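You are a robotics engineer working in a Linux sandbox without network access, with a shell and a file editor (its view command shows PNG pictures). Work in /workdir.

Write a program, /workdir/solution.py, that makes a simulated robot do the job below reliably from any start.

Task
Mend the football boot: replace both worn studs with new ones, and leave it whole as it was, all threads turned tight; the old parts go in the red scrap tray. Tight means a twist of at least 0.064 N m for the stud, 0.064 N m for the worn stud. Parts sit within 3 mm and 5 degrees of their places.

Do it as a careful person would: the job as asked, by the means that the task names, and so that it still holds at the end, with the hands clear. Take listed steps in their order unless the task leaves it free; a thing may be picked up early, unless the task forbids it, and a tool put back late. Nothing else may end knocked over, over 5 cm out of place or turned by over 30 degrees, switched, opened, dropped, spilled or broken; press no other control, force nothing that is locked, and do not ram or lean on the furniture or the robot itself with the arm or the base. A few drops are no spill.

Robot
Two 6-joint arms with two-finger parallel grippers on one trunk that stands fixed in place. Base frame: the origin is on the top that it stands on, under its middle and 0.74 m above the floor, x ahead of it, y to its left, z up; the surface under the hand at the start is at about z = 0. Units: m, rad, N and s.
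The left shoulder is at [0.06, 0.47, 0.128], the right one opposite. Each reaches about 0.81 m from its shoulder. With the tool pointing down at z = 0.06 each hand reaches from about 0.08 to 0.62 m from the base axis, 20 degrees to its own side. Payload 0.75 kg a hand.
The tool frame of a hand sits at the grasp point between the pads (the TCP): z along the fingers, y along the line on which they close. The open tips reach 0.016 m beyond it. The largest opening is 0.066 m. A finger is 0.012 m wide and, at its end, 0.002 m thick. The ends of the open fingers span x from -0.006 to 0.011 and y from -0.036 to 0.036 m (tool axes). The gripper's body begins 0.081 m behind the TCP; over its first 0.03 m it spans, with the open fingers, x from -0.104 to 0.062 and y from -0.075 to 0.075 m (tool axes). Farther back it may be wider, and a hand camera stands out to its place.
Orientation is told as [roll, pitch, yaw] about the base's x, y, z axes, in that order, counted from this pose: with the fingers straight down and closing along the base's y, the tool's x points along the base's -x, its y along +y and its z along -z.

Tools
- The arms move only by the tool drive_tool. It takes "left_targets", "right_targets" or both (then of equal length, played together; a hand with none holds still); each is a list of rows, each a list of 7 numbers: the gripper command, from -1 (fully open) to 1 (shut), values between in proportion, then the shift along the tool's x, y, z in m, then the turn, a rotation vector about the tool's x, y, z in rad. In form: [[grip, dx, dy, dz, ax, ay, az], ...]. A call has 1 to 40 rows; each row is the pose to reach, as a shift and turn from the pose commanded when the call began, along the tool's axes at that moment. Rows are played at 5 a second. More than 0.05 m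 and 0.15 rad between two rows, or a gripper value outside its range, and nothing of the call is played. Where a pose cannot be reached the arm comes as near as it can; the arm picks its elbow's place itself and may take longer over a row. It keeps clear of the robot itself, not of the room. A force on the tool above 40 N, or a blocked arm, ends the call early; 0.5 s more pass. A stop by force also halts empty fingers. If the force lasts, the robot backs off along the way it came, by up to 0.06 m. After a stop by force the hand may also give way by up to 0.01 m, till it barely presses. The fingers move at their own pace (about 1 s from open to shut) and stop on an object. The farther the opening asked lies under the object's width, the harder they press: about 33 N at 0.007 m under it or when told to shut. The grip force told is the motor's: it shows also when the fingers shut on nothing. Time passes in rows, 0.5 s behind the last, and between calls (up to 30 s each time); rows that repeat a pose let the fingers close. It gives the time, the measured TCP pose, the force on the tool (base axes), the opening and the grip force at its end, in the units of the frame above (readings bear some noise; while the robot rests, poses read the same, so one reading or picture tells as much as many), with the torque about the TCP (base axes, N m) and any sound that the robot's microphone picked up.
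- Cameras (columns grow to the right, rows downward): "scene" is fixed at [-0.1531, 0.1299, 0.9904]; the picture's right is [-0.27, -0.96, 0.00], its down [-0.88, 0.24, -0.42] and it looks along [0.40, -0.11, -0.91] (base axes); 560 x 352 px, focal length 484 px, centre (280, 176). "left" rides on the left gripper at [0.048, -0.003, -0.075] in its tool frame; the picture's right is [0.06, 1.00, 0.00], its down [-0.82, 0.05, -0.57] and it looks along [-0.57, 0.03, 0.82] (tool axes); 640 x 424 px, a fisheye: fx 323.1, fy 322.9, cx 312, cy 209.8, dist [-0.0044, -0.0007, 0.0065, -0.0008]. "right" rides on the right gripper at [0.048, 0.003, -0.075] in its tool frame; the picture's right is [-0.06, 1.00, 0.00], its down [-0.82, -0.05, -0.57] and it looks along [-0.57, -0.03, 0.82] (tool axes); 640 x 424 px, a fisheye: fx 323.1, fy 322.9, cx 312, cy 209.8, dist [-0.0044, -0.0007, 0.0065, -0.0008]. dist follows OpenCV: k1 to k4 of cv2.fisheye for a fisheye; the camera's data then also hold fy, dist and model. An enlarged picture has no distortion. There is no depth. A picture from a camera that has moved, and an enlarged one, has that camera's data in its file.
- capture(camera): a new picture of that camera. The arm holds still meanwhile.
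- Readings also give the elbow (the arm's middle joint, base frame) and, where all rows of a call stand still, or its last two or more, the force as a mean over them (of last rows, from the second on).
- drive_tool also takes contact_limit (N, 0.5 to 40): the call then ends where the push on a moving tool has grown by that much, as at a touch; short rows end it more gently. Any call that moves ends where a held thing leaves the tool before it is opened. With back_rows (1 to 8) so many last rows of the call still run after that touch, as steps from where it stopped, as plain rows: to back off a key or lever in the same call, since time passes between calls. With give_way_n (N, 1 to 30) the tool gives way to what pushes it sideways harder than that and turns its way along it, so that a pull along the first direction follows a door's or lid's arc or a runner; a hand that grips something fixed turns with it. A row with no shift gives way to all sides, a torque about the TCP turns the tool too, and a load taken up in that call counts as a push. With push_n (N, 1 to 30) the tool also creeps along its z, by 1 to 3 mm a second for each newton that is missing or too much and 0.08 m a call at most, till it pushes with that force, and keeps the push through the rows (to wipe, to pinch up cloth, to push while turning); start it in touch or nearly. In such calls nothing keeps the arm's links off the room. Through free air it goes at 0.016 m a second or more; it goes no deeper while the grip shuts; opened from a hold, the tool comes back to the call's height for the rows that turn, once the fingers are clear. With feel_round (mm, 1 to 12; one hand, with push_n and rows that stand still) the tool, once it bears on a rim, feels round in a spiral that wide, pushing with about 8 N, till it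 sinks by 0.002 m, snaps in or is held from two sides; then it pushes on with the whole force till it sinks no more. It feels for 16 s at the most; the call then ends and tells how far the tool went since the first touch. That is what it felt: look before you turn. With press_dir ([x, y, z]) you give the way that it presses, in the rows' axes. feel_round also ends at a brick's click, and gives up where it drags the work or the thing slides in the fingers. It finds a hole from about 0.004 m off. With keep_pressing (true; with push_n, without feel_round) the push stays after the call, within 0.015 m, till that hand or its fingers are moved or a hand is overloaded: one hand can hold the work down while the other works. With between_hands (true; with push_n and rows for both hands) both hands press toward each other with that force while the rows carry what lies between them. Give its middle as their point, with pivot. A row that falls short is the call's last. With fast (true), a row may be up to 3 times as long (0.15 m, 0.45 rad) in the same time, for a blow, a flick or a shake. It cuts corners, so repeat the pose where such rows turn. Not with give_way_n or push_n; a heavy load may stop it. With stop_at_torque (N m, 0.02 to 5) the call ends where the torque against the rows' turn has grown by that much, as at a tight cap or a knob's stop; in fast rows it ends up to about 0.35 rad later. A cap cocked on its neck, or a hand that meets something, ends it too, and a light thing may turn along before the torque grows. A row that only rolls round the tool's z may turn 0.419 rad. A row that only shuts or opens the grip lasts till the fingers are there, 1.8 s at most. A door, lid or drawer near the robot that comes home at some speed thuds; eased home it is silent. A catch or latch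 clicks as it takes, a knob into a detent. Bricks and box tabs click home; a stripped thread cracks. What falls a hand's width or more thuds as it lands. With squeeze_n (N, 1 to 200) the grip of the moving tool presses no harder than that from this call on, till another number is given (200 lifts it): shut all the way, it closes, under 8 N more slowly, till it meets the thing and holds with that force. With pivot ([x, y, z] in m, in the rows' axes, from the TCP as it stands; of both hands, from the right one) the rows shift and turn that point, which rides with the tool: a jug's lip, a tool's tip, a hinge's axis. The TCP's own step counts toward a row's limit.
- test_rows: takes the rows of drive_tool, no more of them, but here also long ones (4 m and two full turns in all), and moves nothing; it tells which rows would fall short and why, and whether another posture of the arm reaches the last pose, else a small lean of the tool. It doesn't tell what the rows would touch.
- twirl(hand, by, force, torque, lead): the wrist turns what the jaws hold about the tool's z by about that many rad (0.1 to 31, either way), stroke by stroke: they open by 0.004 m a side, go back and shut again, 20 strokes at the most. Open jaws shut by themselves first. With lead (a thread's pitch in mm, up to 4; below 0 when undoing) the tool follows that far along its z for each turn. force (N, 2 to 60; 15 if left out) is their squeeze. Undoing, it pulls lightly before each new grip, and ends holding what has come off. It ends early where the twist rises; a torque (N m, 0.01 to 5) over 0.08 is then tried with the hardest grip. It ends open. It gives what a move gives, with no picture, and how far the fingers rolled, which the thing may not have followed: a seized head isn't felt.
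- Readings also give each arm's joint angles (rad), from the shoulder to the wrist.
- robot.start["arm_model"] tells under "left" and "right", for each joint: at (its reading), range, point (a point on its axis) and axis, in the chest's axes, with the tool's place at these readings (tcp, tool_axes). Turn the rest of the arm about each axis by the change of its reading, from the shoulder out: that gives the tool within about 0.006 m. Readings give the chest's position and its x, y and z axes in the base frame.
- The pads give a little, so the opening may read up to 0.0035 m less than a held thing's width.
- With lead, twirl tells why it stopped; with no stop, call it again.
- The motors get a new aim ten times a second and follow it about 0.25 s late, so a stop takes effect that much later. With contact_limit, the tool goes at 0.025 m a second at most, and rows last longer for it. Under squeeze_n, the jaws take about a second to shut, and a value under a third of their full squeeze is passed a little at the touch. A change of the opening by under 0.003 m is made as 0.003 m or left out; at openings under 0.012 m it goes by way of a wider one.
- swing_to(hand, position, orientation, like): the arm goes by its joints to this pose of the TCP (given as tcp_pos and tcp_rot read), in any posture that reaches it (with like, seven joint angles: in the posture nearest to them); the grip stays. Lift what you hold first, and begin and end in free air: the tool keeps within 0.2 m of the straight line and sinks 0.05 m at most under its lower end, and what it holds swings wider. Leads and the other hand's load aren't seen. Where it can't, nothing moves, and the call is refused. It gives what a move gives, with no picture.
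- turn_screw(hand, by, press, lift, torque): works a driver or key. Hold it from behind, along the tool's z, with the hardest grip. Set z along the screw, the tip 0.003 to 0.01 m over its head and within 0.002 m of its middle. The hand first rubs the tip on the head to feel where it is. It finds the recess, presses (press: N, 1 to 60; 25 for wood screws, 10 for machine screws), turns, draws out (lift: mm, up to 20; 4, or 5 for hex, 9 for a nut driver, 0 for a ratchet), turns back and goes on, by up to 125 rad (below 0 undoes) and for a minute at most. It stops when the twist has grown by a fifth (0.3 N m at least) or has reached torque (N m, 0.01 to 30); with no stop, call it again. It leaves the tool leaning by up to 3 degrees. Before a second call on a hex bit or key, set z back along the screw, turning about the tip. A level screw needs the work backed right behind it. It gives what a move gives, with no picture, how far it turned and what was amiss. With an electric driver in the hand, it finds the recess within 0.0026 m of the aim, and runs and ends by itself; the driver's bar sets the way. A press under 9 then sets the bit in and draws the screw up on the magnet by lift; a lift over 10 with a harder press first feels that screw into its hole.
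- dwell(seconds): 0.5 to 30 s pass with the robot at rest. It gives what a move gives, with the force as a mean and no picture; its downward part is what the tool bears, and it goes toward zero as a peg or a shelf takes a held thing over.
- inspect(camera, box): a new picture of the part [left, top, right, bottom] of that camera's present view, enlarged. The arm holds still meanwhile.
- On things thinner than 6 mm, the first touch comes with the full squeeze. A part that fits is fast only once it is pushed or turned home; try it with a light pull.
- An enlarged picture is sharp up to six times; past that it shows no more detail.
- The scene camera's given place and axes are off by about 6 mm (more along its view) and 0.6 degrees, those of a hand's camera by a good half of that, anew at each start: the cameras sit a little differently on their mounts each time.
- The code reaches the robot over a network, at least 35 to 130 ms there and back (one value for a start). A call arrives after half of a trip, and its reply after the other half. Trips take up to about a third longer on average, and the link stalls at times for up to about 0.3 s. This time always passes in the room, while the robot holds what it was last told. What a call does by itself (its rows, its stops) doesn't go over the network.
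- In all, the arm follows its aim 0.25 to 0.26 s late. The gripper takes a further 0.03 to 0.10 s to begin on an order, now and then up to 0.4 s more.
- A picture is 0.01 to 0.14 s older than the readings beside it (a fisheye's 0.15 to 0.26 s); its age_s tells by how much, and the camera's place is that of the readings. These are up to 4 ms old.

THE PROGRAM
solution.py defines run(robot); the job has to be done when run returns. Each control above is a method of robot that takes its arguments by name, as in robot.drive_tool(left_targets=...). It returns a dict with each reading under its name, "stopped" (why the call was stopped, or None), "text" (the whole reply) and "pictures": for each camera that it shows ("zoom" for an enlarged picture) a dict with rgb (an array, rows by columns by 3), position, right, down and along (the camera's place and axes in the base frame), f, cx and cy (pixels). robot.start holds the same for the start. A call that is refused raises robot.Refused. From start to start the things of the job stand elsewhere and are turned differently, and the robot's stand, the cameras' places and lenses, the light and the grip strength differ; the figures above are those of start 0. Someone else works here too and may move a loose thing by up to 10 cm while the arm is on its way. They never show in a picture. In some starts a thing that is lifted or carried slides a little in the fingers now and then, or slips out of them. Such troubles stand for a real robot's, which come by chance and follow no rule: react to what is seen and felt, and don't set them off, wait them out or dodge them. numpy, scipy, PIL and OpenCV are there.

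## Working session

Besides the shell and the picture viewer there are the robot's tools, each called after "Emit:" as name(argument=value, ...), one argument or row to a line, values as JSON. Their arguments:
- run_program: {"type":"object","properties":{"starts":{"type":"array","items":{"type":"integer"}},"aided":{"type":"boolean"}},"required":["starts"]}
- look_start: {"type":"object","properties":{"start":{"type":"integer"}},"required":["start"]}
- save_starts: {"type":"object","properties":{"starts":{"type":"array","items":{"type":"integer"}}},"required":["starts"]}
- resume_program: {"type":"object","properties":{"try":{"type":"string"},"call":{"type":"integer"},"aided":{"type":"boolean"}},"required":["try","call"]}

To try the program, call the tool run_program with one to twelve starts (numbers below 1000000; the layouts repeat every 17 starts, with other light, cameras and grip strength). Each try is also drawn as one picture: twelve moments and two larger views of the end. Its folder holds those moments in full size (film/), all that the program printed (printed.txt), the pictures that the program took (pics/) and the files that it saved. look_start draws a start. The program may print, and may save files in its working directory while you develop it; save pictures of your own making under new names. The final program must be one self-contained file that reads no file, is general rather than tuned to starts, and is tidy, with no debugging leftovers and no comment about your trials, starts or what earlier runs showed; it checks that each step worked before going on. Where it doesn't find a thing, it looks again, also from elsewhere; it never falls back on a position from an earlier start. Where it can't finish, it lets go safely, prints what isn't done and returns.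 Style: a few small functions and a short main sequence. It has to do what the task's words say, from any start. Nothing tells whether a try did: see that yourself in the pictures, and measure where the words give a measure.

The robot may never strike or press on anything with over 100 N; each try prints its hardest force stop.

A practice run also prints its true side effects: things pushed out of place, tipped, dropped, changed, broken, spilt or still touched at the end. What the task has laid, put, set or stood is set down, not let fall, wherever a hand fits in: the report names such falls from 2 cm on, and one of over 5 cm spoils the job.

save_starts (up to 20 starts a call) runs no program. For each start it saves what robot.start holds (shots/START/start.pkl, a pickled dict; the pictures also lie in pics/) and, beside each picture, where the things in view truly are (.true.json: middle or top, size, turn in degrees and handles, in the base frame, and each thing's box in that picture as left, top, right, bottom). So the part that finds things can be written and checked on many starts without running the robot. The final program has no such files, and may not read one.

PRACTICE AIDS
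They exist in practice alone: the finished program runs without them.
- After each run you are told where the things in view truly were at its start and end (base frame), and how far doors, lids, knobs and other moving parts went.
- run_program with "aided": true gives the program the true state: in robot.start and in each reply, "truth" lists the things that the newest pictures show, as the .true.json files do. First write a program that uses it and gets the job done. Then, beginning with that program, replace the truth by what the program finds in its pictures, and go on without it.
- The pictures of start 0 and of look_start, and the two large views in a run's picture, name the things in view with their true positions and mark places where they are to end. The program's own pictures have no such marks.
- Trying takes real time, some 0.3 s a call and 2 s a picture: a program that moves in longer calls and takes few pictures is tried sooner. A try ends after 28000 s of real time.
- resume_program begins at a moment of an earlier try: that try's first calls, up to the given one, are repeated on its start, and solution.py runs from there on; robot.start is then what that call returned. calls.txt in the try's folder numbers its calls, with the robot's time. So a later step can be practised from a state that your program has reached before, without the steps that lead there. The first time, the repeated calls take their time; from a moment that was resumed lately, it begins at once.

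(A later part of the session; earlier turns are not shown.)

Emit:
run_program(
  starts=[16,33,50,67,9,3],
  aided=true,
)

```text
start 16: the program ran to its end; ended at 0 s after 0 calls; force stops 0; side effects: none; picture: runs/030_start16/film.png
truly, at the start (base frame, m): football boot middle [0.371, 0.052, 0.074], turned -65.0 degrees; stud middle [0.288, -0.186, 0.037], turned -76.0 degrees; stud middle [0.432, -0.031, 0.154], turned -65.0 degrees; stud middle [0.339, 0.054, 0.154], turned -65.0 degrees; stud middle [0.3, -0.235, 0.037], turned -76.0 degrees; stud middle [0.32, 0.1, 0.154], turned -65.0 degrees; stud middle [0.369, 0.123, 0.154], turned -65.0 degrees; worn stud middle [0.394, -0.048, 0.152], turned -65.0 degrees; worn stud middle [0.39, 0.077, 0.152], turned -65.0 degrees; red scrap tray top [0.315, 0.336, 0.004], turned -110.0 degrees; stud block middle [0.294, -0.211, 0.015], turned -76.0 degrees; red scrap tray middle [0.315, 0.336, 0.013], turned -110.0 degrees
truly, at the end (base frame, m): football boot middle [0.371, 0.052, 0.074], turned -65.0 degrees; stud middle [0.288, -0.186, 0.037], turned -76.0 degrees; stud middle [0.432, -0.031, 0.154], turned -65.0 degrees; stud middle [0.339, 0.054, 0.154], turned -65.0 degrees; stud middle [0.3, -0.235, 0.037], turned -76.0 degrees; stud middle [0.32, 0.1, 0.154], turned -65.0 degrees; stud middle [0.369, 0.123, 0.154], turned -65.0 degrees; worn stud middle [0.394, -0.048, 0.152], turned -65.0 degrees; worn stud middle [0.39, 0.077, 0.152], turned -65.0 degrees; red scrap tray top [0.315, 0.336, 0.004], turned -110.0 degrees; stud block middle [0.294, -0.211, 0.015], turned -76.0 degrees; red scrap tray middle [0.315, 0.336, 0.013], turned -110.0 degrees
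elf.drive(np.zeros((2, 6)))
    ~~~~~~~~~~^^^^^^^^^^^^^^^^^^
  File "solution.py", line 1203, in drive
    r0, l0, q0 = h.pose, h.lead.copy(), DBG['last'][h.side + '_joint angles']
                                        ~~~^^^^^^^^
KeyError: 'last'

real 0 s

start 33: the program ran to its end; ended at 0 s after 0 calls; force stops 0; side effects: none; picture: runs/030_start33/film.png
truly, at the start (base frame, m): football boot middle [0.371, 0.052, 0.074], turned -65.0 degrees; stud middle [0.288, -0.186, 0.037], turned -76.0 degrees; stud middle [0.432, -0.031, 0.154], turned -65.0 degrees; stud middle [0.339, 0.054, 0.154], turned -65.0 degrees; stud middle [0.3, -0.235, 0.037], turned -76.0 degrees; stud middle [0.32, 0.1, 0.154], turned -65.0 degrees; stud middle [0.369, 0.123, 0.154], turned -65.0 degrees; worn stud middle [0.394, -0.048, 0.152], turned -65.0 degrees; worn stud middle [0.39, 0.078, 0.152], turned -65.0 degrees; red scrap tray top [0.315, 0.336, 0.004], turned -110.0 degrees; stud block middle [0.294, -0.21, 0.015], turned -76.0 degrees; red scrap tray middle [0.315, 0.336, 0.013], turned -110.0 degrees
truly, at the end (base frame, m): football boot middle [0.371, 0.052, 0.074], turned -65.0 degrees; stud middle [0.288, -0.186, 0.037], turned -76.0 degrees; stud middle [0.432, -0.031, 0.154], turned -65.0 degrees; stud middle [0.339, 0.054, 0.154], turned -65.0 degrees; stud middle [0.3, -0.235, 0.037], turned -76.0 degrees; stud middle [0.32, 0.1, 0.154], turned -65.0 degrees; stud middle [0.369, 0.123, 0.154], turned -65.0 degrees; worn stud middle [0.394, -0.048, 0.152], turned -65.0 degrees; worn stud middle [0.39, 0.078, 0.152], turned -65.0 degrees; red scrap tray top [0.315, 0.336, 0.004], turned -110.0 degrees; stud block middle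 [0.294, -0.21, 0.015], turned -76.0 degrees; red scrap tray middle [0.315, 0.336, 0.013], turned -110.0 degrees
elf.drive(np.zeros((2, 6)))
    ~~~~~~~~~~^^^^^^^^^^^^^^^^^^
  File "solution.py", line 1203, in drive
    r0, l0, q0 = h.pose, h.lead.copy(), DBG['last'][h.side + '_joint angles']
                                        ~~~^^^^^^^^
KeyError: 'last'

real 0 s

start 50: the program ran to its end; ended at 0 s after 0 calls; force stops 0; side effects: none; picture: runs/030_start50/film.png
truly, at the start (base frame, m): football boot middle [0.371, 0.052, 0.074], turned -65.0 degrees; stud middle [0.288, -0.186, 0.037], turned -76.0 degrees; stud middle [0.432, -0.031, 0.154], turned -65.0 degrees; stud middle [0.339, 0.054, 0.154], turned -65.0 degrees; stud middle [0.3, -0.235, 0.037], turned -76.0 degrees; stud middle [0.32, 0.1, 0.154], turned -65.0 degrees; stud middle [0.369, 0.123, 0.154], turned -65.0 degrees; worn stud middle [0.394, -0.048, 0.152], turned -65.0 degrees; worn stud middle [0.39, 0.077, 0.152], turned -65.0 degrees; red scrap tray top [0.315, 0.336, 0.004], turned -110.0 degrees; stud block middle [0.294, -0.211, 0.015], turned -76.0 degrees; red scrap tray middle [0.315, 0.336, 0.013], turned -110.0 degrees
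truly, at the end (base frame, m): football boot middle [0.371, 0.052, 0.074], turned -65.0 degrees; stud middle [0.288, -0.186, 0.037], turned -76.0 degrees; stud middle [0.432, -0.031, 0.154], turned -65.0 degrees; stud middle [0.339, 0.054, 0.154], turned -65.0 degrees; stud middle [0.3, -0.235, 0.037], turned -76.0 degrees; stud middle [0.32, 0.1, 0.154], turned -65.0 degrees; stud middle [0.369, 0.123, 0.154], turned -65.0 degrees; worn stud middle [0.394, -0.048, 0.152], turned -65.0 degrees; worn stud middle [0.39, 0.077, 0.152], turned -65.0 degrees; red scrap tray top [0.315, 0.336, 0.004], turned -110.0 degrees; stud block middle [0.294, -0.211, 0.015], turned -76.0 degrees; red scrap tray middle [0.315, 0.336, 0.013], turned -110.0 degrees
elf.drive(np.zeros((2, 6)))
    ~~~~~~~~~~^^^^^^^^^^^^^^^^^^
  File "solution.py", line 1203, in drive
    r0, l0, q0 = h.pose, h.lead.copy(), DBG['last'][h.side + '_joint angles']
                                        ~~~^^^^^^^^
KeyError: 'last'

real 0 s

start 67: the program ran to its end; ended at 0 s after 0 calls; force stops 0; side effects: none; picture: runs/030_start67/film.png
truly, at the start (base frame, m): football boot middle [0.371, 0.052, 0.074], turned -65.0 degrees; stud middle [0.288, -0.186, 0.037], turned -76.0 degrees; stud middle [0.432, -0.031, 0.154], turned -65.0 degrees; stud middle [0.339, 0.054, 0.154], turned -65.0 degrees; stud middle [0.3, -0.235, 0.037], turned -76.0 degrees; stud middle [0.32, 0.1, 0.154], turned -65.0 degrees; stud middle [0.369, 0.123, 0.154], turned -65.0 degrees; worn stud middle [0.394, -0.048, 0.152], turned -65.0 degrees; worn stud middle [0.39, 0.078, 0.152], turned -65.0 degrees; red scrap tray top [0.315, 0.336, 0.004], turned -110.0 degrees; stud block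 middle [0.294, -0.21, 0.015], turned -76.0 degrees; red scrap tray middle [0.315, 0.336, 0.013], turned -110.0 degrees
truly, at the end (base frame, m): football boot middle [0.371, 0.052, 0.074], turned -65.0 degrees; stud middle [0.288, -0.186, 0.037], turned -76.0 degrees; stud middle [0.432, -0.031, 0.154], turned -65.0 degrees; stud middle [0.339, 0.054, 0.154], turned -65.0 degrees; stud middle [0.3, -0.235, 0.037], turned -76.0 degrees; stud middle [0.32, 0.1, 0.154], turned -65.0 degrees; stud middle [0.369, 0.123, 0.154], turned -65.0 degrees; worn stud middle [0.394, -0.048, 0.152], turned -65.0 degrees; worn stud middle [0.39, 0.078, 0.152], turned -65.0 degrees; red scrap tray top [0.315, 0.336, 0.004], turned -110.0 degrees; stud block middle [0.294, -0.21, 0.015], turned -76.0 degrees; red scrap tray middle [0.315, 0.336, 0.013], turned -110.0 degrees
elf.drive(np.zeros((2, 6)))
    ~~~~~~~~~~^^^^^^^^^^^^^^^^^^
  File "solution.py", line 1203, in drive
    r0, l0, q0 = h.pose, h.lead.copy(), DBG['last'][h.side + '_joint angles']
                                        ~~~^^^^^^^^
KeyError: 'last'

real 0 s

start 9: the program ran to its end; ended at 0 s after 0 calls; force stops 0; side effects: none; picture: runs/030_start9/film.png
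truly, at the start (base frame, m): football boot middle [0.258, -0.016, 0.074], turned -90.0 degrees; stud middle [0.207, -0.206, 0.037], turned -88.0 degrees; stud middle [0.279, -0.117, 0.154], turned -90.0 degrees; stud middle [0.23, -0.001, 0.154], turned -90.0 degrees; stud middle [0.208, -0.256, 0.037], turned -88.0 degrees; stud middle [0.233, 0.049, 0.154], turned -90.0 degrees; stud middle [0.287, 0.049, 0.154], turned -90.0 degrees; worn stud middle [0.237, -0.117, 0.152], turned -90.0 degrees; worn stud middle [0.286, -0.001, 0.152], turned -90.0 degrees; red scrap tray top [0.189, 0.221, 0.004], turned -104.0 degrees; stud block middle [0.207, -0.231, 0.015], turned -88.0 degrees; red scrap tray middle [0.189, 0.221, 0.013], turned -104.0 degrees
truly, at the end (base frame, m): football boot middle [0.258, -0.016, 0.074], turned -90.0 degrees; stud middle [0.207, -0.206, 0.037], turned -88.0 degrees; stud middle [0.279, -0.117, 0.154], turned -90.0 degrees; stud middle [0.23, -0.001, 0.154], turned -90.0 degrees; stud middle [0.208, -0.256, 0.037], turned -88.0 degrees; stud middle [0.233, 0.049, 0.154], turned -90.0 degrees; stud middle [0.287, 0.049, 0.154], turned -90.0 degrees; worn stud middle [0.237, -0.117, 0.152], turned -90.0 degrees; worn stud middle [0.286, -0.001, 0.152], turned -90.0 degrees; red scrap tray top [0.189, 0.221, 0.004], turned -104.0 degrees; stud block middle [0.207, -0.231, 0.015], turned -88.0 degrees; red scrap tray middle [0.189, 0.221, 0.013], turned -104.0 degrees
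elf.drive(np.zeros((2, 6)))
    ~~~~~~~~~~^^^^^^^^^^^^^^^^^^
  File "solution.py", line 1203, in drive
    r0, l0, q0 = h.pose, h.lead.copy(), DBG['last'][h.side + '_joint angles']
                                        ~~~^^^^^^^^
KeyError: 'last'

real 0 s

start 3: the program ran to its end; ended at 0 s after 0 calls; force stops 0; side effects: none; picture: runs/030_start3/film.png
truly, at the start (base frame, m): football boot middle [0.295, 0.046, 0.074], turned -122.0 degrees; stud middle [0.259, -0.189, 0.037], turned -96.0 degrees; stud middle [0.26, -0.051, 0.154], turned -122.0 degrees; stud middle [0.279, 0.074, 0.154], turned -122.0 degrees; stud middle [0.254, -0.239, 0.037], turned -96.0 degrees; stud middle [0.306, 0.115, 0.154], turned -122.0 degrees; stud middle [0.352, 0.087, 0.154], turned -122.0 degrees; worn stud middle [0.224, -0.029, 0.152], turned -122.0 degrees; worn stud middle [0.326, 0.044, 0.152], turned -122.0 degrees; red scrap tray top [0.262, 0.335, 0.004], turned -85.0 degrees; stud block middle [0.257, -0.214, 0.015], turned -96.0 degrees; red scrap tray middle [0.262, 0.335, 0.013], turned -85.0 degrees
truly, at the end (base frame, m): football boot middle [0.295, 0.046, 0.074], turned -122.0 degrees; stud middle [0.259, -0.189, 0.037], turned -96.0 degrees; stud middle [0.26, -0.051, 0.154], turned -122.0 degrees; stud middle [0.279, 0.074, 0.154], turned -122.0 degrees; stud middle [0.254, -0.239, 0.037], turned -96.0 degrees; stud middle [0.306, 0.115, 0.154], turned -122.0 degrees; stud middle [0.352, 0.087, 0.154], turned -122.0 degrees; worn stud middle [0.224, -0.029, 0.152], turned -122.0 degrees; worn stud middle [0.326, 0.044, 0.152], turned -122.0 degrees; red scrap tray top [0.262, 0.335, 0.004], turned -85.0 degrees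; stud block middle [0.257, -0.214, 0.015], turned -96.0 degrees; red scrap tray middle [0.262, 0.335, 0.013], turned -85.0 degrees
elf.drive(np.zeros((2, 6)))
    ~~~~~~~~~~^^^^^^^^^^^^^^^^^^
  File "solution.py", line 1203, in drive
    r0, l0, q0 = h.pose, h.lead.copy(), DBG['last'][h.side + '_joint angles']
                                        ~~~^^^^^^^^
KeyError: 'last'

real 0 s
```

```bash
cd /workdir && cat dev/x7.py && wc -l src/*.py
```

```text
REC = []; V = dict(v='A', tag='')
def _rows_of(h, steps):
    shift, turn = np.split(h.jacobian(0 * Z) @ steps, 2)
    return np.r_[shift @ h.read[:3, :3], turn @ h.read[:3, :3]]
_drive = Hand.drive
def drive(h, rows, **o):
    r0, l0, q0 = h.pose, h.lead.copy(), DBG['last'][h.side + '_joint angles']
    want = solve(h.jacobian(0 * Z), gap_between(h.read, h.read @ pose(rows[-1][:3], rows[-1][3:])))
    s = _drive(h, rows, **o)
    REC.append(dict(v=V['v'], tag=V['tag'], p0=r0, p1=h.pose, l0=l0, l1=h.lead.copy(), q0=q0, q1=DBG['last'][h.side + '_joint angles'], want=want, goal=V.get('goal'), op=h.opening, F=_F(h), stop=s))
    return s
Hand.drive = drive
_nud = Hand.nudge
def nudge(h, goal, tip=PADS):
    V['tag'] = 'nudge'
    if V['v'] != 'C': return _nud(h, goal, tip)
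    jacobian, gap = h.jacobian(tip), gap_between(h.pose @ pose(tip), goal @ pose(tip))
    gap[2] *= abs(gap[2]) > 0.0012
    steps, lean = solve(jacobian, gap), solve(jacobian, np.r_[0, 0, 0, jacobian[3:, 1]])
    if abs(steps[1]) < 0.022 * abs(lean[1]): steps -= lean * steps[1] / lean[1]
    pulse = steps + 0.8 * np.abs(np.tanh(4 * steps / PLAY)) * (np.sign(steps) * PLAY - h.lead)
    final = steps - h.lead; l0, r0 = h.lead.copy(), h.read
    s = h.drive([_rows_of(h, pulse)] * 3 + [_rows_of(h, final)])
    done = solve(h.jacobian(0 * Z), gap_between(r0, h.read))
    h.lead = np.clip(np.clip(l0 + pulse - done, -PLAY, PLAY) + final - pulse, -PLAY, PLAY)
    return s
Hand.nudge = nudge
def stroke(job, h, seat, turn, force):
    start = job.boot @ seat @ moved(grasp(), 0.0005 * Z); V['goal'] = start
    h.settle(start, 0.001)
    if V['v'] == 'B':
        V['tag'] = 'relax'; h.drive([_rows_of(h, -h.lead)])
    if V['v'] == 'D':
        V['tag'] = 'dwell'; h.drive(np.zeros((3, 6)))
    V['tag'] = 'shut'; h.grip = 1; h.drive(np.zeros((2, 6)), squeeze_n=force)
    if h.opening > 0.0105: V['tag'] = 'roll'; h.roll(turn)
    V['tag'] = 'open'; h.open()
    V['tag'] = 'back'; h.roll(turn_between(h.pose, start) @ start[:3, 2])
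def _run(robot):
    job = Job(robot); job.attempt('prepare', job.prepare)
    order = 'ABCD' * 4; order = order[int(abs(job.right.mount[0]) * 1e5) % 4:]
    try:
        for k, turn in enumerate((-STROKE, STROKE, -STROKE, STROKE)):
            V.update(v='A', goal=None); DBG['quiet'] = 0
            h, seat = job.begin_turning(1, WORN, turn); DBG['quiet'] = 1
            for b in range(3):
                V['v'] = order[3 * k + b]
                for _ in range(4 if k == 0 else 3):
                    stroke(job, h, seat, turn, 25 if raised(seat) < 0.001 else 12); seat = moved(seat, -np.sign(turn) * PITCH / 3 * Z)
                job.track_boot(h); seat = job.measure_seat(h, 1, seat, WORN)
            V.update(v='A', goal=None); h.withdraw()
    finally: pickle.dump(REC, open('rec.pkl', 'wb'))
  149 src/a_base.py
  306 src/b_see.py
  276 src/c_hand.py
  382 src/d_job.py
   83 src/z_dbg.py
 1196 total
```

```bash
cd /workdir && cat src/a_base.py src/c_hand.py
```

```text
"""Mends a football boot: the worn studs go into the scrap tray, new ones are screwed in tight.

The boot stands sole up. The left hand serves the tray, the right hand serves the block of
new studs, and the hand that is nearer to a socket does the turning there. The arms' readings
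are too rough for such small parts, so each hand corrects them by what its own camera sees.
"""
from contextlib import suppress

import cv2
import numpy as np
from numpy.linalg import inv, norm, solve
from scipy.optimize import least_squares
from scipy.spatial.transform import Rotation

X, Y, Z = np.eye(3)

# The boot's frame lies on the table, with x towards the heel. Each socket sits in a white boss.
SOLE = 0.148
SOCKETS = np.array([[0.101, 0.021, SOLE], [0.101, -0.021, SOLE], [-0.015, 0.028, SOLE],
                    [-0.015, -0.028, SOLE], [-0.065, 0.028, SOLE], [-0.065, -0.026, SOLE]])
BOSS_RADIUS, BOSS_HEIGHT = 0.013, 0.0056
BOOT_SPINE, BOOT_RADIUS = 0.085, 0.05
BLOCK_SIZE = np.array([0.11, 0.07, 0.03])
TRAY_SIZE = np.array([0.11, 0.09, 0.025])
TRAY_FLOOR = 0.004

# A stud's frame lies under its flange, with z along its axis and x through a face of its hexagon.
NEW, WORN = 0.018, 0.0145  # how high each kind stands
MIDDLE = 0.0065 * Z
SHANK = 0.005
PITCH = 0.0008
FACE = np.pi / 3
STROKE = 2 * FACE

PADS = 0.0115 * Z  # where the fingertips hold a stud, in the tool's frame
GAPE = 0.028  # the opening that fits round a stud
TILTS = np.radians([0, 20, 30, 40])  # grips that can set a stud on a socket
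SIDEWAYS = np.radians([-90, 90])  # grips for a stud that lies on its side
TRANSIT = 0.23  # the height at which a hand clears everything, also with a stud in it
WALL_AHEAD, WALL_LEFT = 0.52, 0.485  # how far the gripper and the elbow may go
PLAY = np.array([0.003, 0.017, 0.009, 0.004, 0.004, 0.0001])  # how far friction holds each joint back


class Trouble(Exception):
    """A step could not be done."""


# ---------------------------------------------------------------- geometry

def pose(place=(0, 0, 0), turn=(0, 0, 0)):
    """The 4 x 4 pose, or stack of poses, with this place and rotation vector."""
    result = np.tile(np.eye(4), np.broadcast(place, turn).shape[:-1] + (1, 1))
    result[..., :3, :3] = Rotation.from_rotvec(turn).as_matrix()
    result[..., :3, 3] = place
    return result


def origin(frame):
    return frame[:3, 3]


def heading(frame):
    return np.arctan2(-frame[0, 1], frame[1, 1])


def leaning(frame):
    return np.arctan2(norm(frame[:2, 2]), frame[2, 2])


def moved(frame, shift=(0, 0, 0), turn=(0, 0, 0), pivot=None):
    """The frame turned about a pivot (its own origin if none is given), then shifted."""
    pivot = origin(frame) if pivot is None else pivot
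    return pose(pivot + shift, turn) @ pose(-pivot) @ frame


def placed(frame, points):
    """Points of a frame, or of each of a stack of frames, in the frame's parent."""
    return points @ np.swapaxes(frame[..., :3, :3], -1, -2) + frame[..., None, :3, 3]


def turn_between(first, second):
    """The rotation vector, in base axes, that takes one pose's axes to another's."""
    return Rotation.from_matrix(second[:3, :3] @ first[:3, :3].T).as_rotvec()


def gap_between(first, second):
    """The shift and the turn that take one pose to another."""
    return np.r_[origin(second) - origin(first), turn_between(first, second)]


def unit(vectors):
    return vectors / (norm(vectors, axis=-1, keepdims=True) + 1e-12)


def wrap(angle, period=2 * np.pi):
    return (angle + period / 2) % period - period / 2


def grid(*axes):
    """All combinations of these coordinates, one to a row."""
    return np.stack(np.meshgrid(*axes, indexing="ij"), -1).reshape(-1, len(axes))


def circle(radius, height, count):
    """Points on a level circle about the z axis, and their outward directions."""
    angles = np.arange(count) * 2 * np.pi / count
    outward = np.stack([np.cos(angles), np.sin(angles), 0 * angles], 1)
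    return radius * outward + height * Z, outward


# The outer corners of the gripper's body and of its fingertips, in the tool's frame.
GRIPPER = np.vstack([grid([-0.03, 0.03], [-0.075, -0.04, 0.04, 0.075], [-0.081, -0.111]),
                     grid([-0.115, -0.07], [-0.025, 0.025], [-0.081, -0.111]),
                     grid([0.062], [-0.012, 0.012], [-0.062, -0.111])])
FINGERTIPS = grid([-0.005, 0.0082], [-GAPE / 2, GAPE / 2], [0.0155])


def grasp(tilt=0):
    """The tool's pose in the frame of a stud that it holds, with the camera on the -x side and
    the wrist tilted that way. The fingertips stay clear of the flange."""
    tool = pose(turn=(np.pi - tilt) * Y) @ pose(-PADS - 0.006 * np.sin(tilt) * X)
    return moved(tool, (0.005 - placed(tool, FINGERTIPS)[:, 2].min()) * Z)


def tipped(lean, yaw=0):
    """The frame of a stud that rests on a surface, leaning this far, in the surface's frame."""
    return pose(0.002 * Z, yaw * Z) @ pose(MIDDLE, lean * Y) @ pose(-MIDDLE)


# A loose stud comes to rest upright, on its shank and its flange, or on its flange and its side.
RESTS = np.array([tipped(lean, 2 * np.pi * k / count)
                  for lean, count in ((0, 1), (0.6, 24), (1.83, 36)) for k in range(count)])


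def mouth(index):
    """The frame, in the boot's, of a stud that stands loose on a socket."""
    return pose(SOCKETS[index] + SHANK * Z)


def raised(seat):
    """How high a stud stands above the sole, given its seat: its frame in the boot's."""
    return seat[2, 3] - SOLE


def astray(seat, index):
    """Whether a stud stands beside a socket rather than in it."""
    return norm((origin(seat) - SOCKETS[index])[:2]) > 0.0012


# ---------------------------------------------------------------- a hand

class Hand:
    """One arm with its gripper and camera. Poses are its readings, levelled by what it has seen."""

    def __init__(self, robot, side):
        self.robot, self.side = robot, side
        model = robot.start["arm_model"][side]
        shoulder, elbow, wrist = np.array(model["point"])[[1, 3, 5]]
        self.shoulder = shoulder + robot.start["chest position"]
        self.link = (norm(elbow - shoulder) + norm(wrist - elbow)) / 2
        self.length = norm(model["tcp"] - wrist)
        self.home = pose(self.shoulder * Y + [0.3, 0, 0.29], np.pi * Y)
        self.grip, self.slant, self.rise, self.mount = -1, np.zeros(3), 0, np.zeros(3)
        self.lead = np.zeros(6)  # how far each joint's command is ahead of the joint
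        self.held = None  # the frame, in the tool's, of the stud that is being carried
        self.take(robot.start)
        self.camera = View(robot.start["pictures"][side])
        self.camera.pose = inv(self.read) @ self.camera.pose

    def take(self, reply):
        """Notes a reply's readings; tells why the call was stopped, if it was."""
        turn = Rotation.from_euler("xyz", reply[self.side + "_tcp_rot"]).as_rotvec()
        self.read = pose(reply[self.side + "_tcp_pos"], turn) @ pose(turn=np.pi * Y)
        self.opening = reply[self.side + "_opening"]
        return reply["stopped"] or ("out of reach" if "out of reach" in reply["text"] else "")

    @property
    def pose(self):
        return moved(self.read, self.rise * Z, self.slant)

    @property
    def eye(self):
        return origin(self.pose @ pose(-self.mount) @ self.camera.pose)

    # ------------------------------------------------------------ seeing

    def level(self, frame):
        """Corrects the readings by a seen frame that truly stands upright on the table."""
        slant = np.cross(frame[:3, 2], Z)
        frame = moved(frame, turn=slant, pivot=origin(self.pose))
        self.slant, self.rise = self.slant + slant, self.rise - frame[2, 3]
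        return pose([*frame[:2, 3], 0], heading(frame) * Z)

    def view(self, point=None, width=0.036):
        """A picture of the hand's camera; enlarged to this width about a point, if one is given."""
        self.take(self.robot.dwell(seconds=0.5))
        if point is None:
            view = View(self.robot.capture(camera=self.side)["pictures"][self.side])
        else:
            half = self.camera.focal[0] * width / 2 / norm(point - self.eye)
            size = np.array(self.camera.rgb.shape[1::-1])
            middle = self.camera.project(origin(inv(self.pose) @ pose(point)) + self.mount)
            middle = np.clip(middle, half, size - half)
            box = [int(edge) for edge in (*(middle - half), *(middle + half))]
            view = View(self.robot.inspect(camera=self.side, box=box)["pictures"]["zoom"])
        view.pose = self.pose @ pose(-self.mount) @ inv(self.read) @ view.pose
        return view

    def overlook(self, frame, distance):
        """A picture of a frame's origin from above, with its x axis across the picture."""
        middle = self.bearing(frame) / 2
        yaw = middle + wrap(heading(frame) + np.pi / 2 - middle, np.pi)
        self.go(self.reachable(pose(origin(frame), yaw * Z) @ pose(distance * Z, np.pi * Y), distance * Z))
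        return self.view()

    def calibrate(self):
        """Finds how the camera sits on its mount, from the fingertips seen against the bare table."""
        self.open(0.066)
        for ahead, aside in ((0.3, 0.85), (0.34, 0.7), (0.27, 0.6), (0.36, 0.9)):
            self.go(pose([ahead, aside * self.shoulder[1], 0.25], np.pi * Y))
            sightings = []
            for side in (1, -1):
                corners = placed(self.pose, grid([0.0082, -0.0019], [-side * self.opening / 2], [0.0155]))
                view = self.view(corners[0])
                sightings.append((view, corners, fingertip(view, side)))
            result = least_squares(lambda shift: np.ravel(
                [view.project(corners + self.pose[:3, :3] @ shift * 1e-3) - seen
                 for view, corners, seen in sightings]), np.zeros(3))
            if np.abs(result.fun).max() < 8:
                self.mount = self.mount + result.x * 1e-3
                return self.park()
        raise Trouble(f"the {self.side} camera can't make out its fingertips")

    def measure(self, guesses, top, reach):
        """A stud's frame, from guesses that may be this far off. Looks again, and wider, if need be."""
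        middle = placed(guesses, top / 2 * Z).mean((0, 1))
        for wider in (0, 0.003, 0.006):
            view = self.view(middle, 0.031 + 2 * (reach + wider))
            stud = fit_stud(view, guesses, top, reach + wider, None if self.held is None else self)
            if stud is not None:
                return stud
        raise Trouble("the stud doesn't show clearly")

    def measure_held(self):
        """Corrects the frame of the new stud between the fingers, where it may have slid or swung."""
        swings = np.arange(-0.4, 0.41, 0.05)[:, None] * Y
        stud = self.measure(self.pose @ moved(self.held, turn=swings, pivot=PADS), NEW, 0.004)
        self.held = inv(self.pose) @ stud

    # ------------------------------------------------------------ the arm's shape

    def bearing(self, frame):
        """The direction from the shoulder to a frame."""
        return np.arctan2(*(origin(frame) - self.shoulder)[1::-1])

    def swivel(self, goal):
        """How far the wrist is rolled from the middle of its range at a pose."""
        return wrap(heading(goal) - self.bearing(goal))

    def joints(self, read):
        """Where the elbow and the wrist are, counted from the shoulder, when this pose is read."""
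        wrist = origin(read) - self.length * read[:3, 2] - self.shoulder
        upward = unit(Z - unit(wrist) * unit(wrist)[2])
        return wrist / 2 + upward * np.sqrt(max(self.link ** 2 - wrist @ wrist / 4, 1e-4)), wrist

    def jacobian(self, tip):
        """How each joint shifts a point of the tool and turns the tool. The wrist counts as a ball joint."""
        elbow, wrist = self.joints(self.read)
        level = unit(np.cross(wrist, Z))
        axes = np.array([Z, level, level, level, np.cross(level, Z), Z])
        levers = origin(self.read @ pose(tip)) - self.shoulder - [0 * Z, 0 * Z, elbow, wrist, wrist, wrist]
        return np.c_[np.cross(axes, levers), axes].T

    def slack(self, goal):
        """The least margin at a pose: of the arm's reach, of the wrist's bend, and to the walls."""
        read = moved(goal, -self.rise * Z, -self.slant)
        elbow, wrist = self.joints(read)
        bend = np.arccos(unit(wrist - elbow) @ read[:3, 2])
        return min(1.97 * self.link - norm(wrist), norm(wrist[:2]) - 0.14,
                   0.15 * (0.87 - abs(bend - 1.25)), WALL_LEFT - (self.shoulder + elbow)[1],
                   WALL_AHEAD - placed(read, GRIPPER)[:, 0].max())

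    def reachable(self, goal, tip=PADS):
        """The pose, leaning about a point of the tool as far as the arm needs."""
        axis = unit(np.cross(origin(goal) - self.shoulder, Z))
        for angle in sorted(np.arange(-60, 61) * 0.02, key=abs):
            leant = moved(goal, turn=angle * axis, pivot=origin(goal @ pose(tip)))
            if self.slack(leant) > 0:
                return leant
        raise Trouble(f"the {self.side} hand can't reach that far")

    # ------------------------------------------------------------ moving

    def drive(self, rows, **options):
        """Plays rows of shifts and turns in the tool's axes; tells why it was stopped, if it was."""
        aim = self.read @ pose(rows[-1][:3], rows[-1][3:])
        rows = [[float(value) for value in (self.grip, *row)] for row in rows]
        stopped = self.take(self.robot.drive_tool(**{self.side + "_targets": rows}, **options))
        shortfall = solve(self.jacobian(0 * Z), gap_between(self.read, aim))
        self.lead = np.clip(self.lead + shortfall, -PLAY, PLAY) * (not stopped)
        return stopped

    def path(self, goal, step):
        """Rows for the straight way to a pose, rolling the way that the wrist's range allows."""
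        start, shift = self.pose, origin(goal) - origin(self.pose)
        swing = unit(np.cross(start[:3, 2], goal[:3, 2])) * leaning(inv(start) @ goal)
        roll = turn_between(moved(start, turn=swing), goal) @ goal[:3, 2]
        allowed = self.swivel(start) + self.bearing(start) - self.swivel(goal) - self.bearing(goal)
        roll = allowed + wrap(roll - allowed)
        count = int(max(norm(shift) / step, np.hypot(roll, norm(swing)) / 0.125)) + 1
        shares = np.arange(1, count + 1)[:, None] / count
        return moved(start, shares * shift, shares * swing) @ pose(turn=shares * roll * Z)

    def follow(self, path, **options):
        """Moves through these poses; tells why it was stopped, if it was."""
        rows = [[*(origin(row) - origin(self.pose)) @ self.read[:3, :3],
                 *turn_between(self.pose, row) @ self.pose[:3, :3]] for row in path]
        return self.drive(rows + rows[-1:], **options)

    def move(self, goal, step=0.035, **options):
        """Moves to a pose by steps no longer than this; tells why it was stopped, if it was."""
        path = self.path(self.reachable(goal), step)
        halfway = path[len(path) // 2]
        if len(path) > 22 or (len(path) > 3 and self.slack(halfway) < -0.004):
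            return self.move(halfway, step, **options) or self.move(goal, step, **options)
        return self.follow(path, **options)

    def go(self, goal):
        """Goes to a pose over the top of everything."""
        path = [goal]
        if norm((origin(goal) - origin(self.pose))[:2]) > 0.03:
            path = [moved(end, (TRANSIT - end[2, 3]) * Z) for end in (self.pose, goal)
                    if end[2, 3] < TRANSIT - 0.01] + path
        for waypoint in path:
            if self.move(waypoint):
                raise Trouble(f"the {self.side} hand was stopped on its way")

    def park(self):
        if norm(origin(self.home) - origin(self.pose)) > 0.03:
            self.go(self.home)

    def nudge(self, goal, tip=PADS):
        """One short move of a point of the tool, with as much more as the joints need to break free.
        The shoulder sticks most, so it stays still where a slight lean of the tool does as well."""
        jacobian, gap = self.jacobian(tip), gap_between(self.pose @ pose(tip), goal @ pose(tip))
        gap[2] *= abs(gap[2]) > 0.0012
        steps, lean = solve(jacobian, gap), solve(jacobian, np.r_[0, 0, 0, jacobian[3:, 1]])
        if abs(steps[1]) < 0.022 * abs(lean[1]):
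            steps -= lean * steps[1] / lean[1]
        steps += 0.8 * np.abs(np.tanh(4 * steps / PLAY)) * (np.sign(steps) * PLAY - self.lead)
        shift, turn = np.split(jacobian @ steps, 2)
        return self.follow(self.path(moved(self.pose, shift, turn, origin(self.pose @ pose(tip))), 0.008))

    def settle(self, goal, tolerance=0.0006):
        """Creeps up on a pose till the pads, or the held stud, are this near to it sideways."""
        tip = PADS if self.held is None else origin(self.held)
        goal = self.reachable(goal, tip)
        for spare in np.linspace(0, 0.0008, 17):
            gap = gap_between(self.pose @ pose(tip), goal @ pose(tip))
            if (norm(gap[:2]) < tolerance + spare and abs(gap[2]) < 0.0013 + tolerance / 3 + spare
                    and norm(gap[3:]) < 0.03 + 30 * spare):
                return
            if self.nudge(goal, tip):
                raise Trouble(f"the {self.side} hand met something")
        raise Trouble(f"the {self.side} hand doesn't come to rest where it should")

    def lower(self, goal):
        """Sinks the held stud the last few millimetres to a pose, without dragging what it meets."""
        for share in (1, 0.5, 0.3, 0.3):
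            gap = origin(goal @ self.held) - origin(self.pose @ self.held)
            if gap[2] > -0.0013 or self.nudge(moved(self.pose, gap * [share, share, 1]), origin(self.held)):
                return

    def withdraw(self):
        self.nudge(moved(self.pose, 0.01 * Z))
        self.move(moved(self.pose, 0.02 * Z), step=0.008)

    def roll(self, angle, rate=0.4, **options):
        """Rolls about the tool's z; tells why it was stopped, if it was."""
        count = int(abs(angle) / rate) + 1
        return self.drive([[0, 0, 0, 0, 0, angle * min(k / count, 1)] for k in range(1, count + 2)],
                          **options)

    # ------------------------------------------------------------ gripping

    def open(self, width=GAPE):
        self.grip, self.held = max(1 - width / 0.033, -1), None
        self.drive(np.zeros((2, 6)))

    def shut(self, force):
        self.grip = 1
        self.drive(np.zeros((2, 6)), squeeze_n=force)
        if self.opening < 0.0105:
            raise Trouble(f"the {self.side} hand didn't get hold of the stud")

    def pick(self, stud, tool):
        """Grips a stud with the tool at this pose in its frame and lifts it a little.
        Gives its frame in the tool's."""
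        self.settle(stud @ tool)
        self.shut(20)
        held = inv(self.pose) @ stud
        if self.nudge(moved(self.pose, 0.01 * Z)):
            raise Trouble("the stud can't be lifted")
        return held

    def set_down(self, goal):
        """Lowers the held stud till it touches, which it should do at this pose, and lets go."""
        self.settle(moved(goal, 0.025 * Z), 0.003)
        for early in np.arange(6) * 0.003:
            self.move(moved(goal, -0.015 * Z), step=0.003, contact_limit=5)
            if self.pose[2, 3] < goal[2, 3] + early:
                break
        self.open()
        self.withdraw()

    def back_off(self):
        """Gets clear of the work, keeping hold only of a stud that is being carried."""
        self.take(self.robot.dwell(seconds=0.5))
        if self.held is None or self.opening < 0.004:
            self.open()
        self.slant, self.rise = np.zeros(3), 0
        if self.pose[2, 3] < TRANSIT:
            self.withdraw()
```

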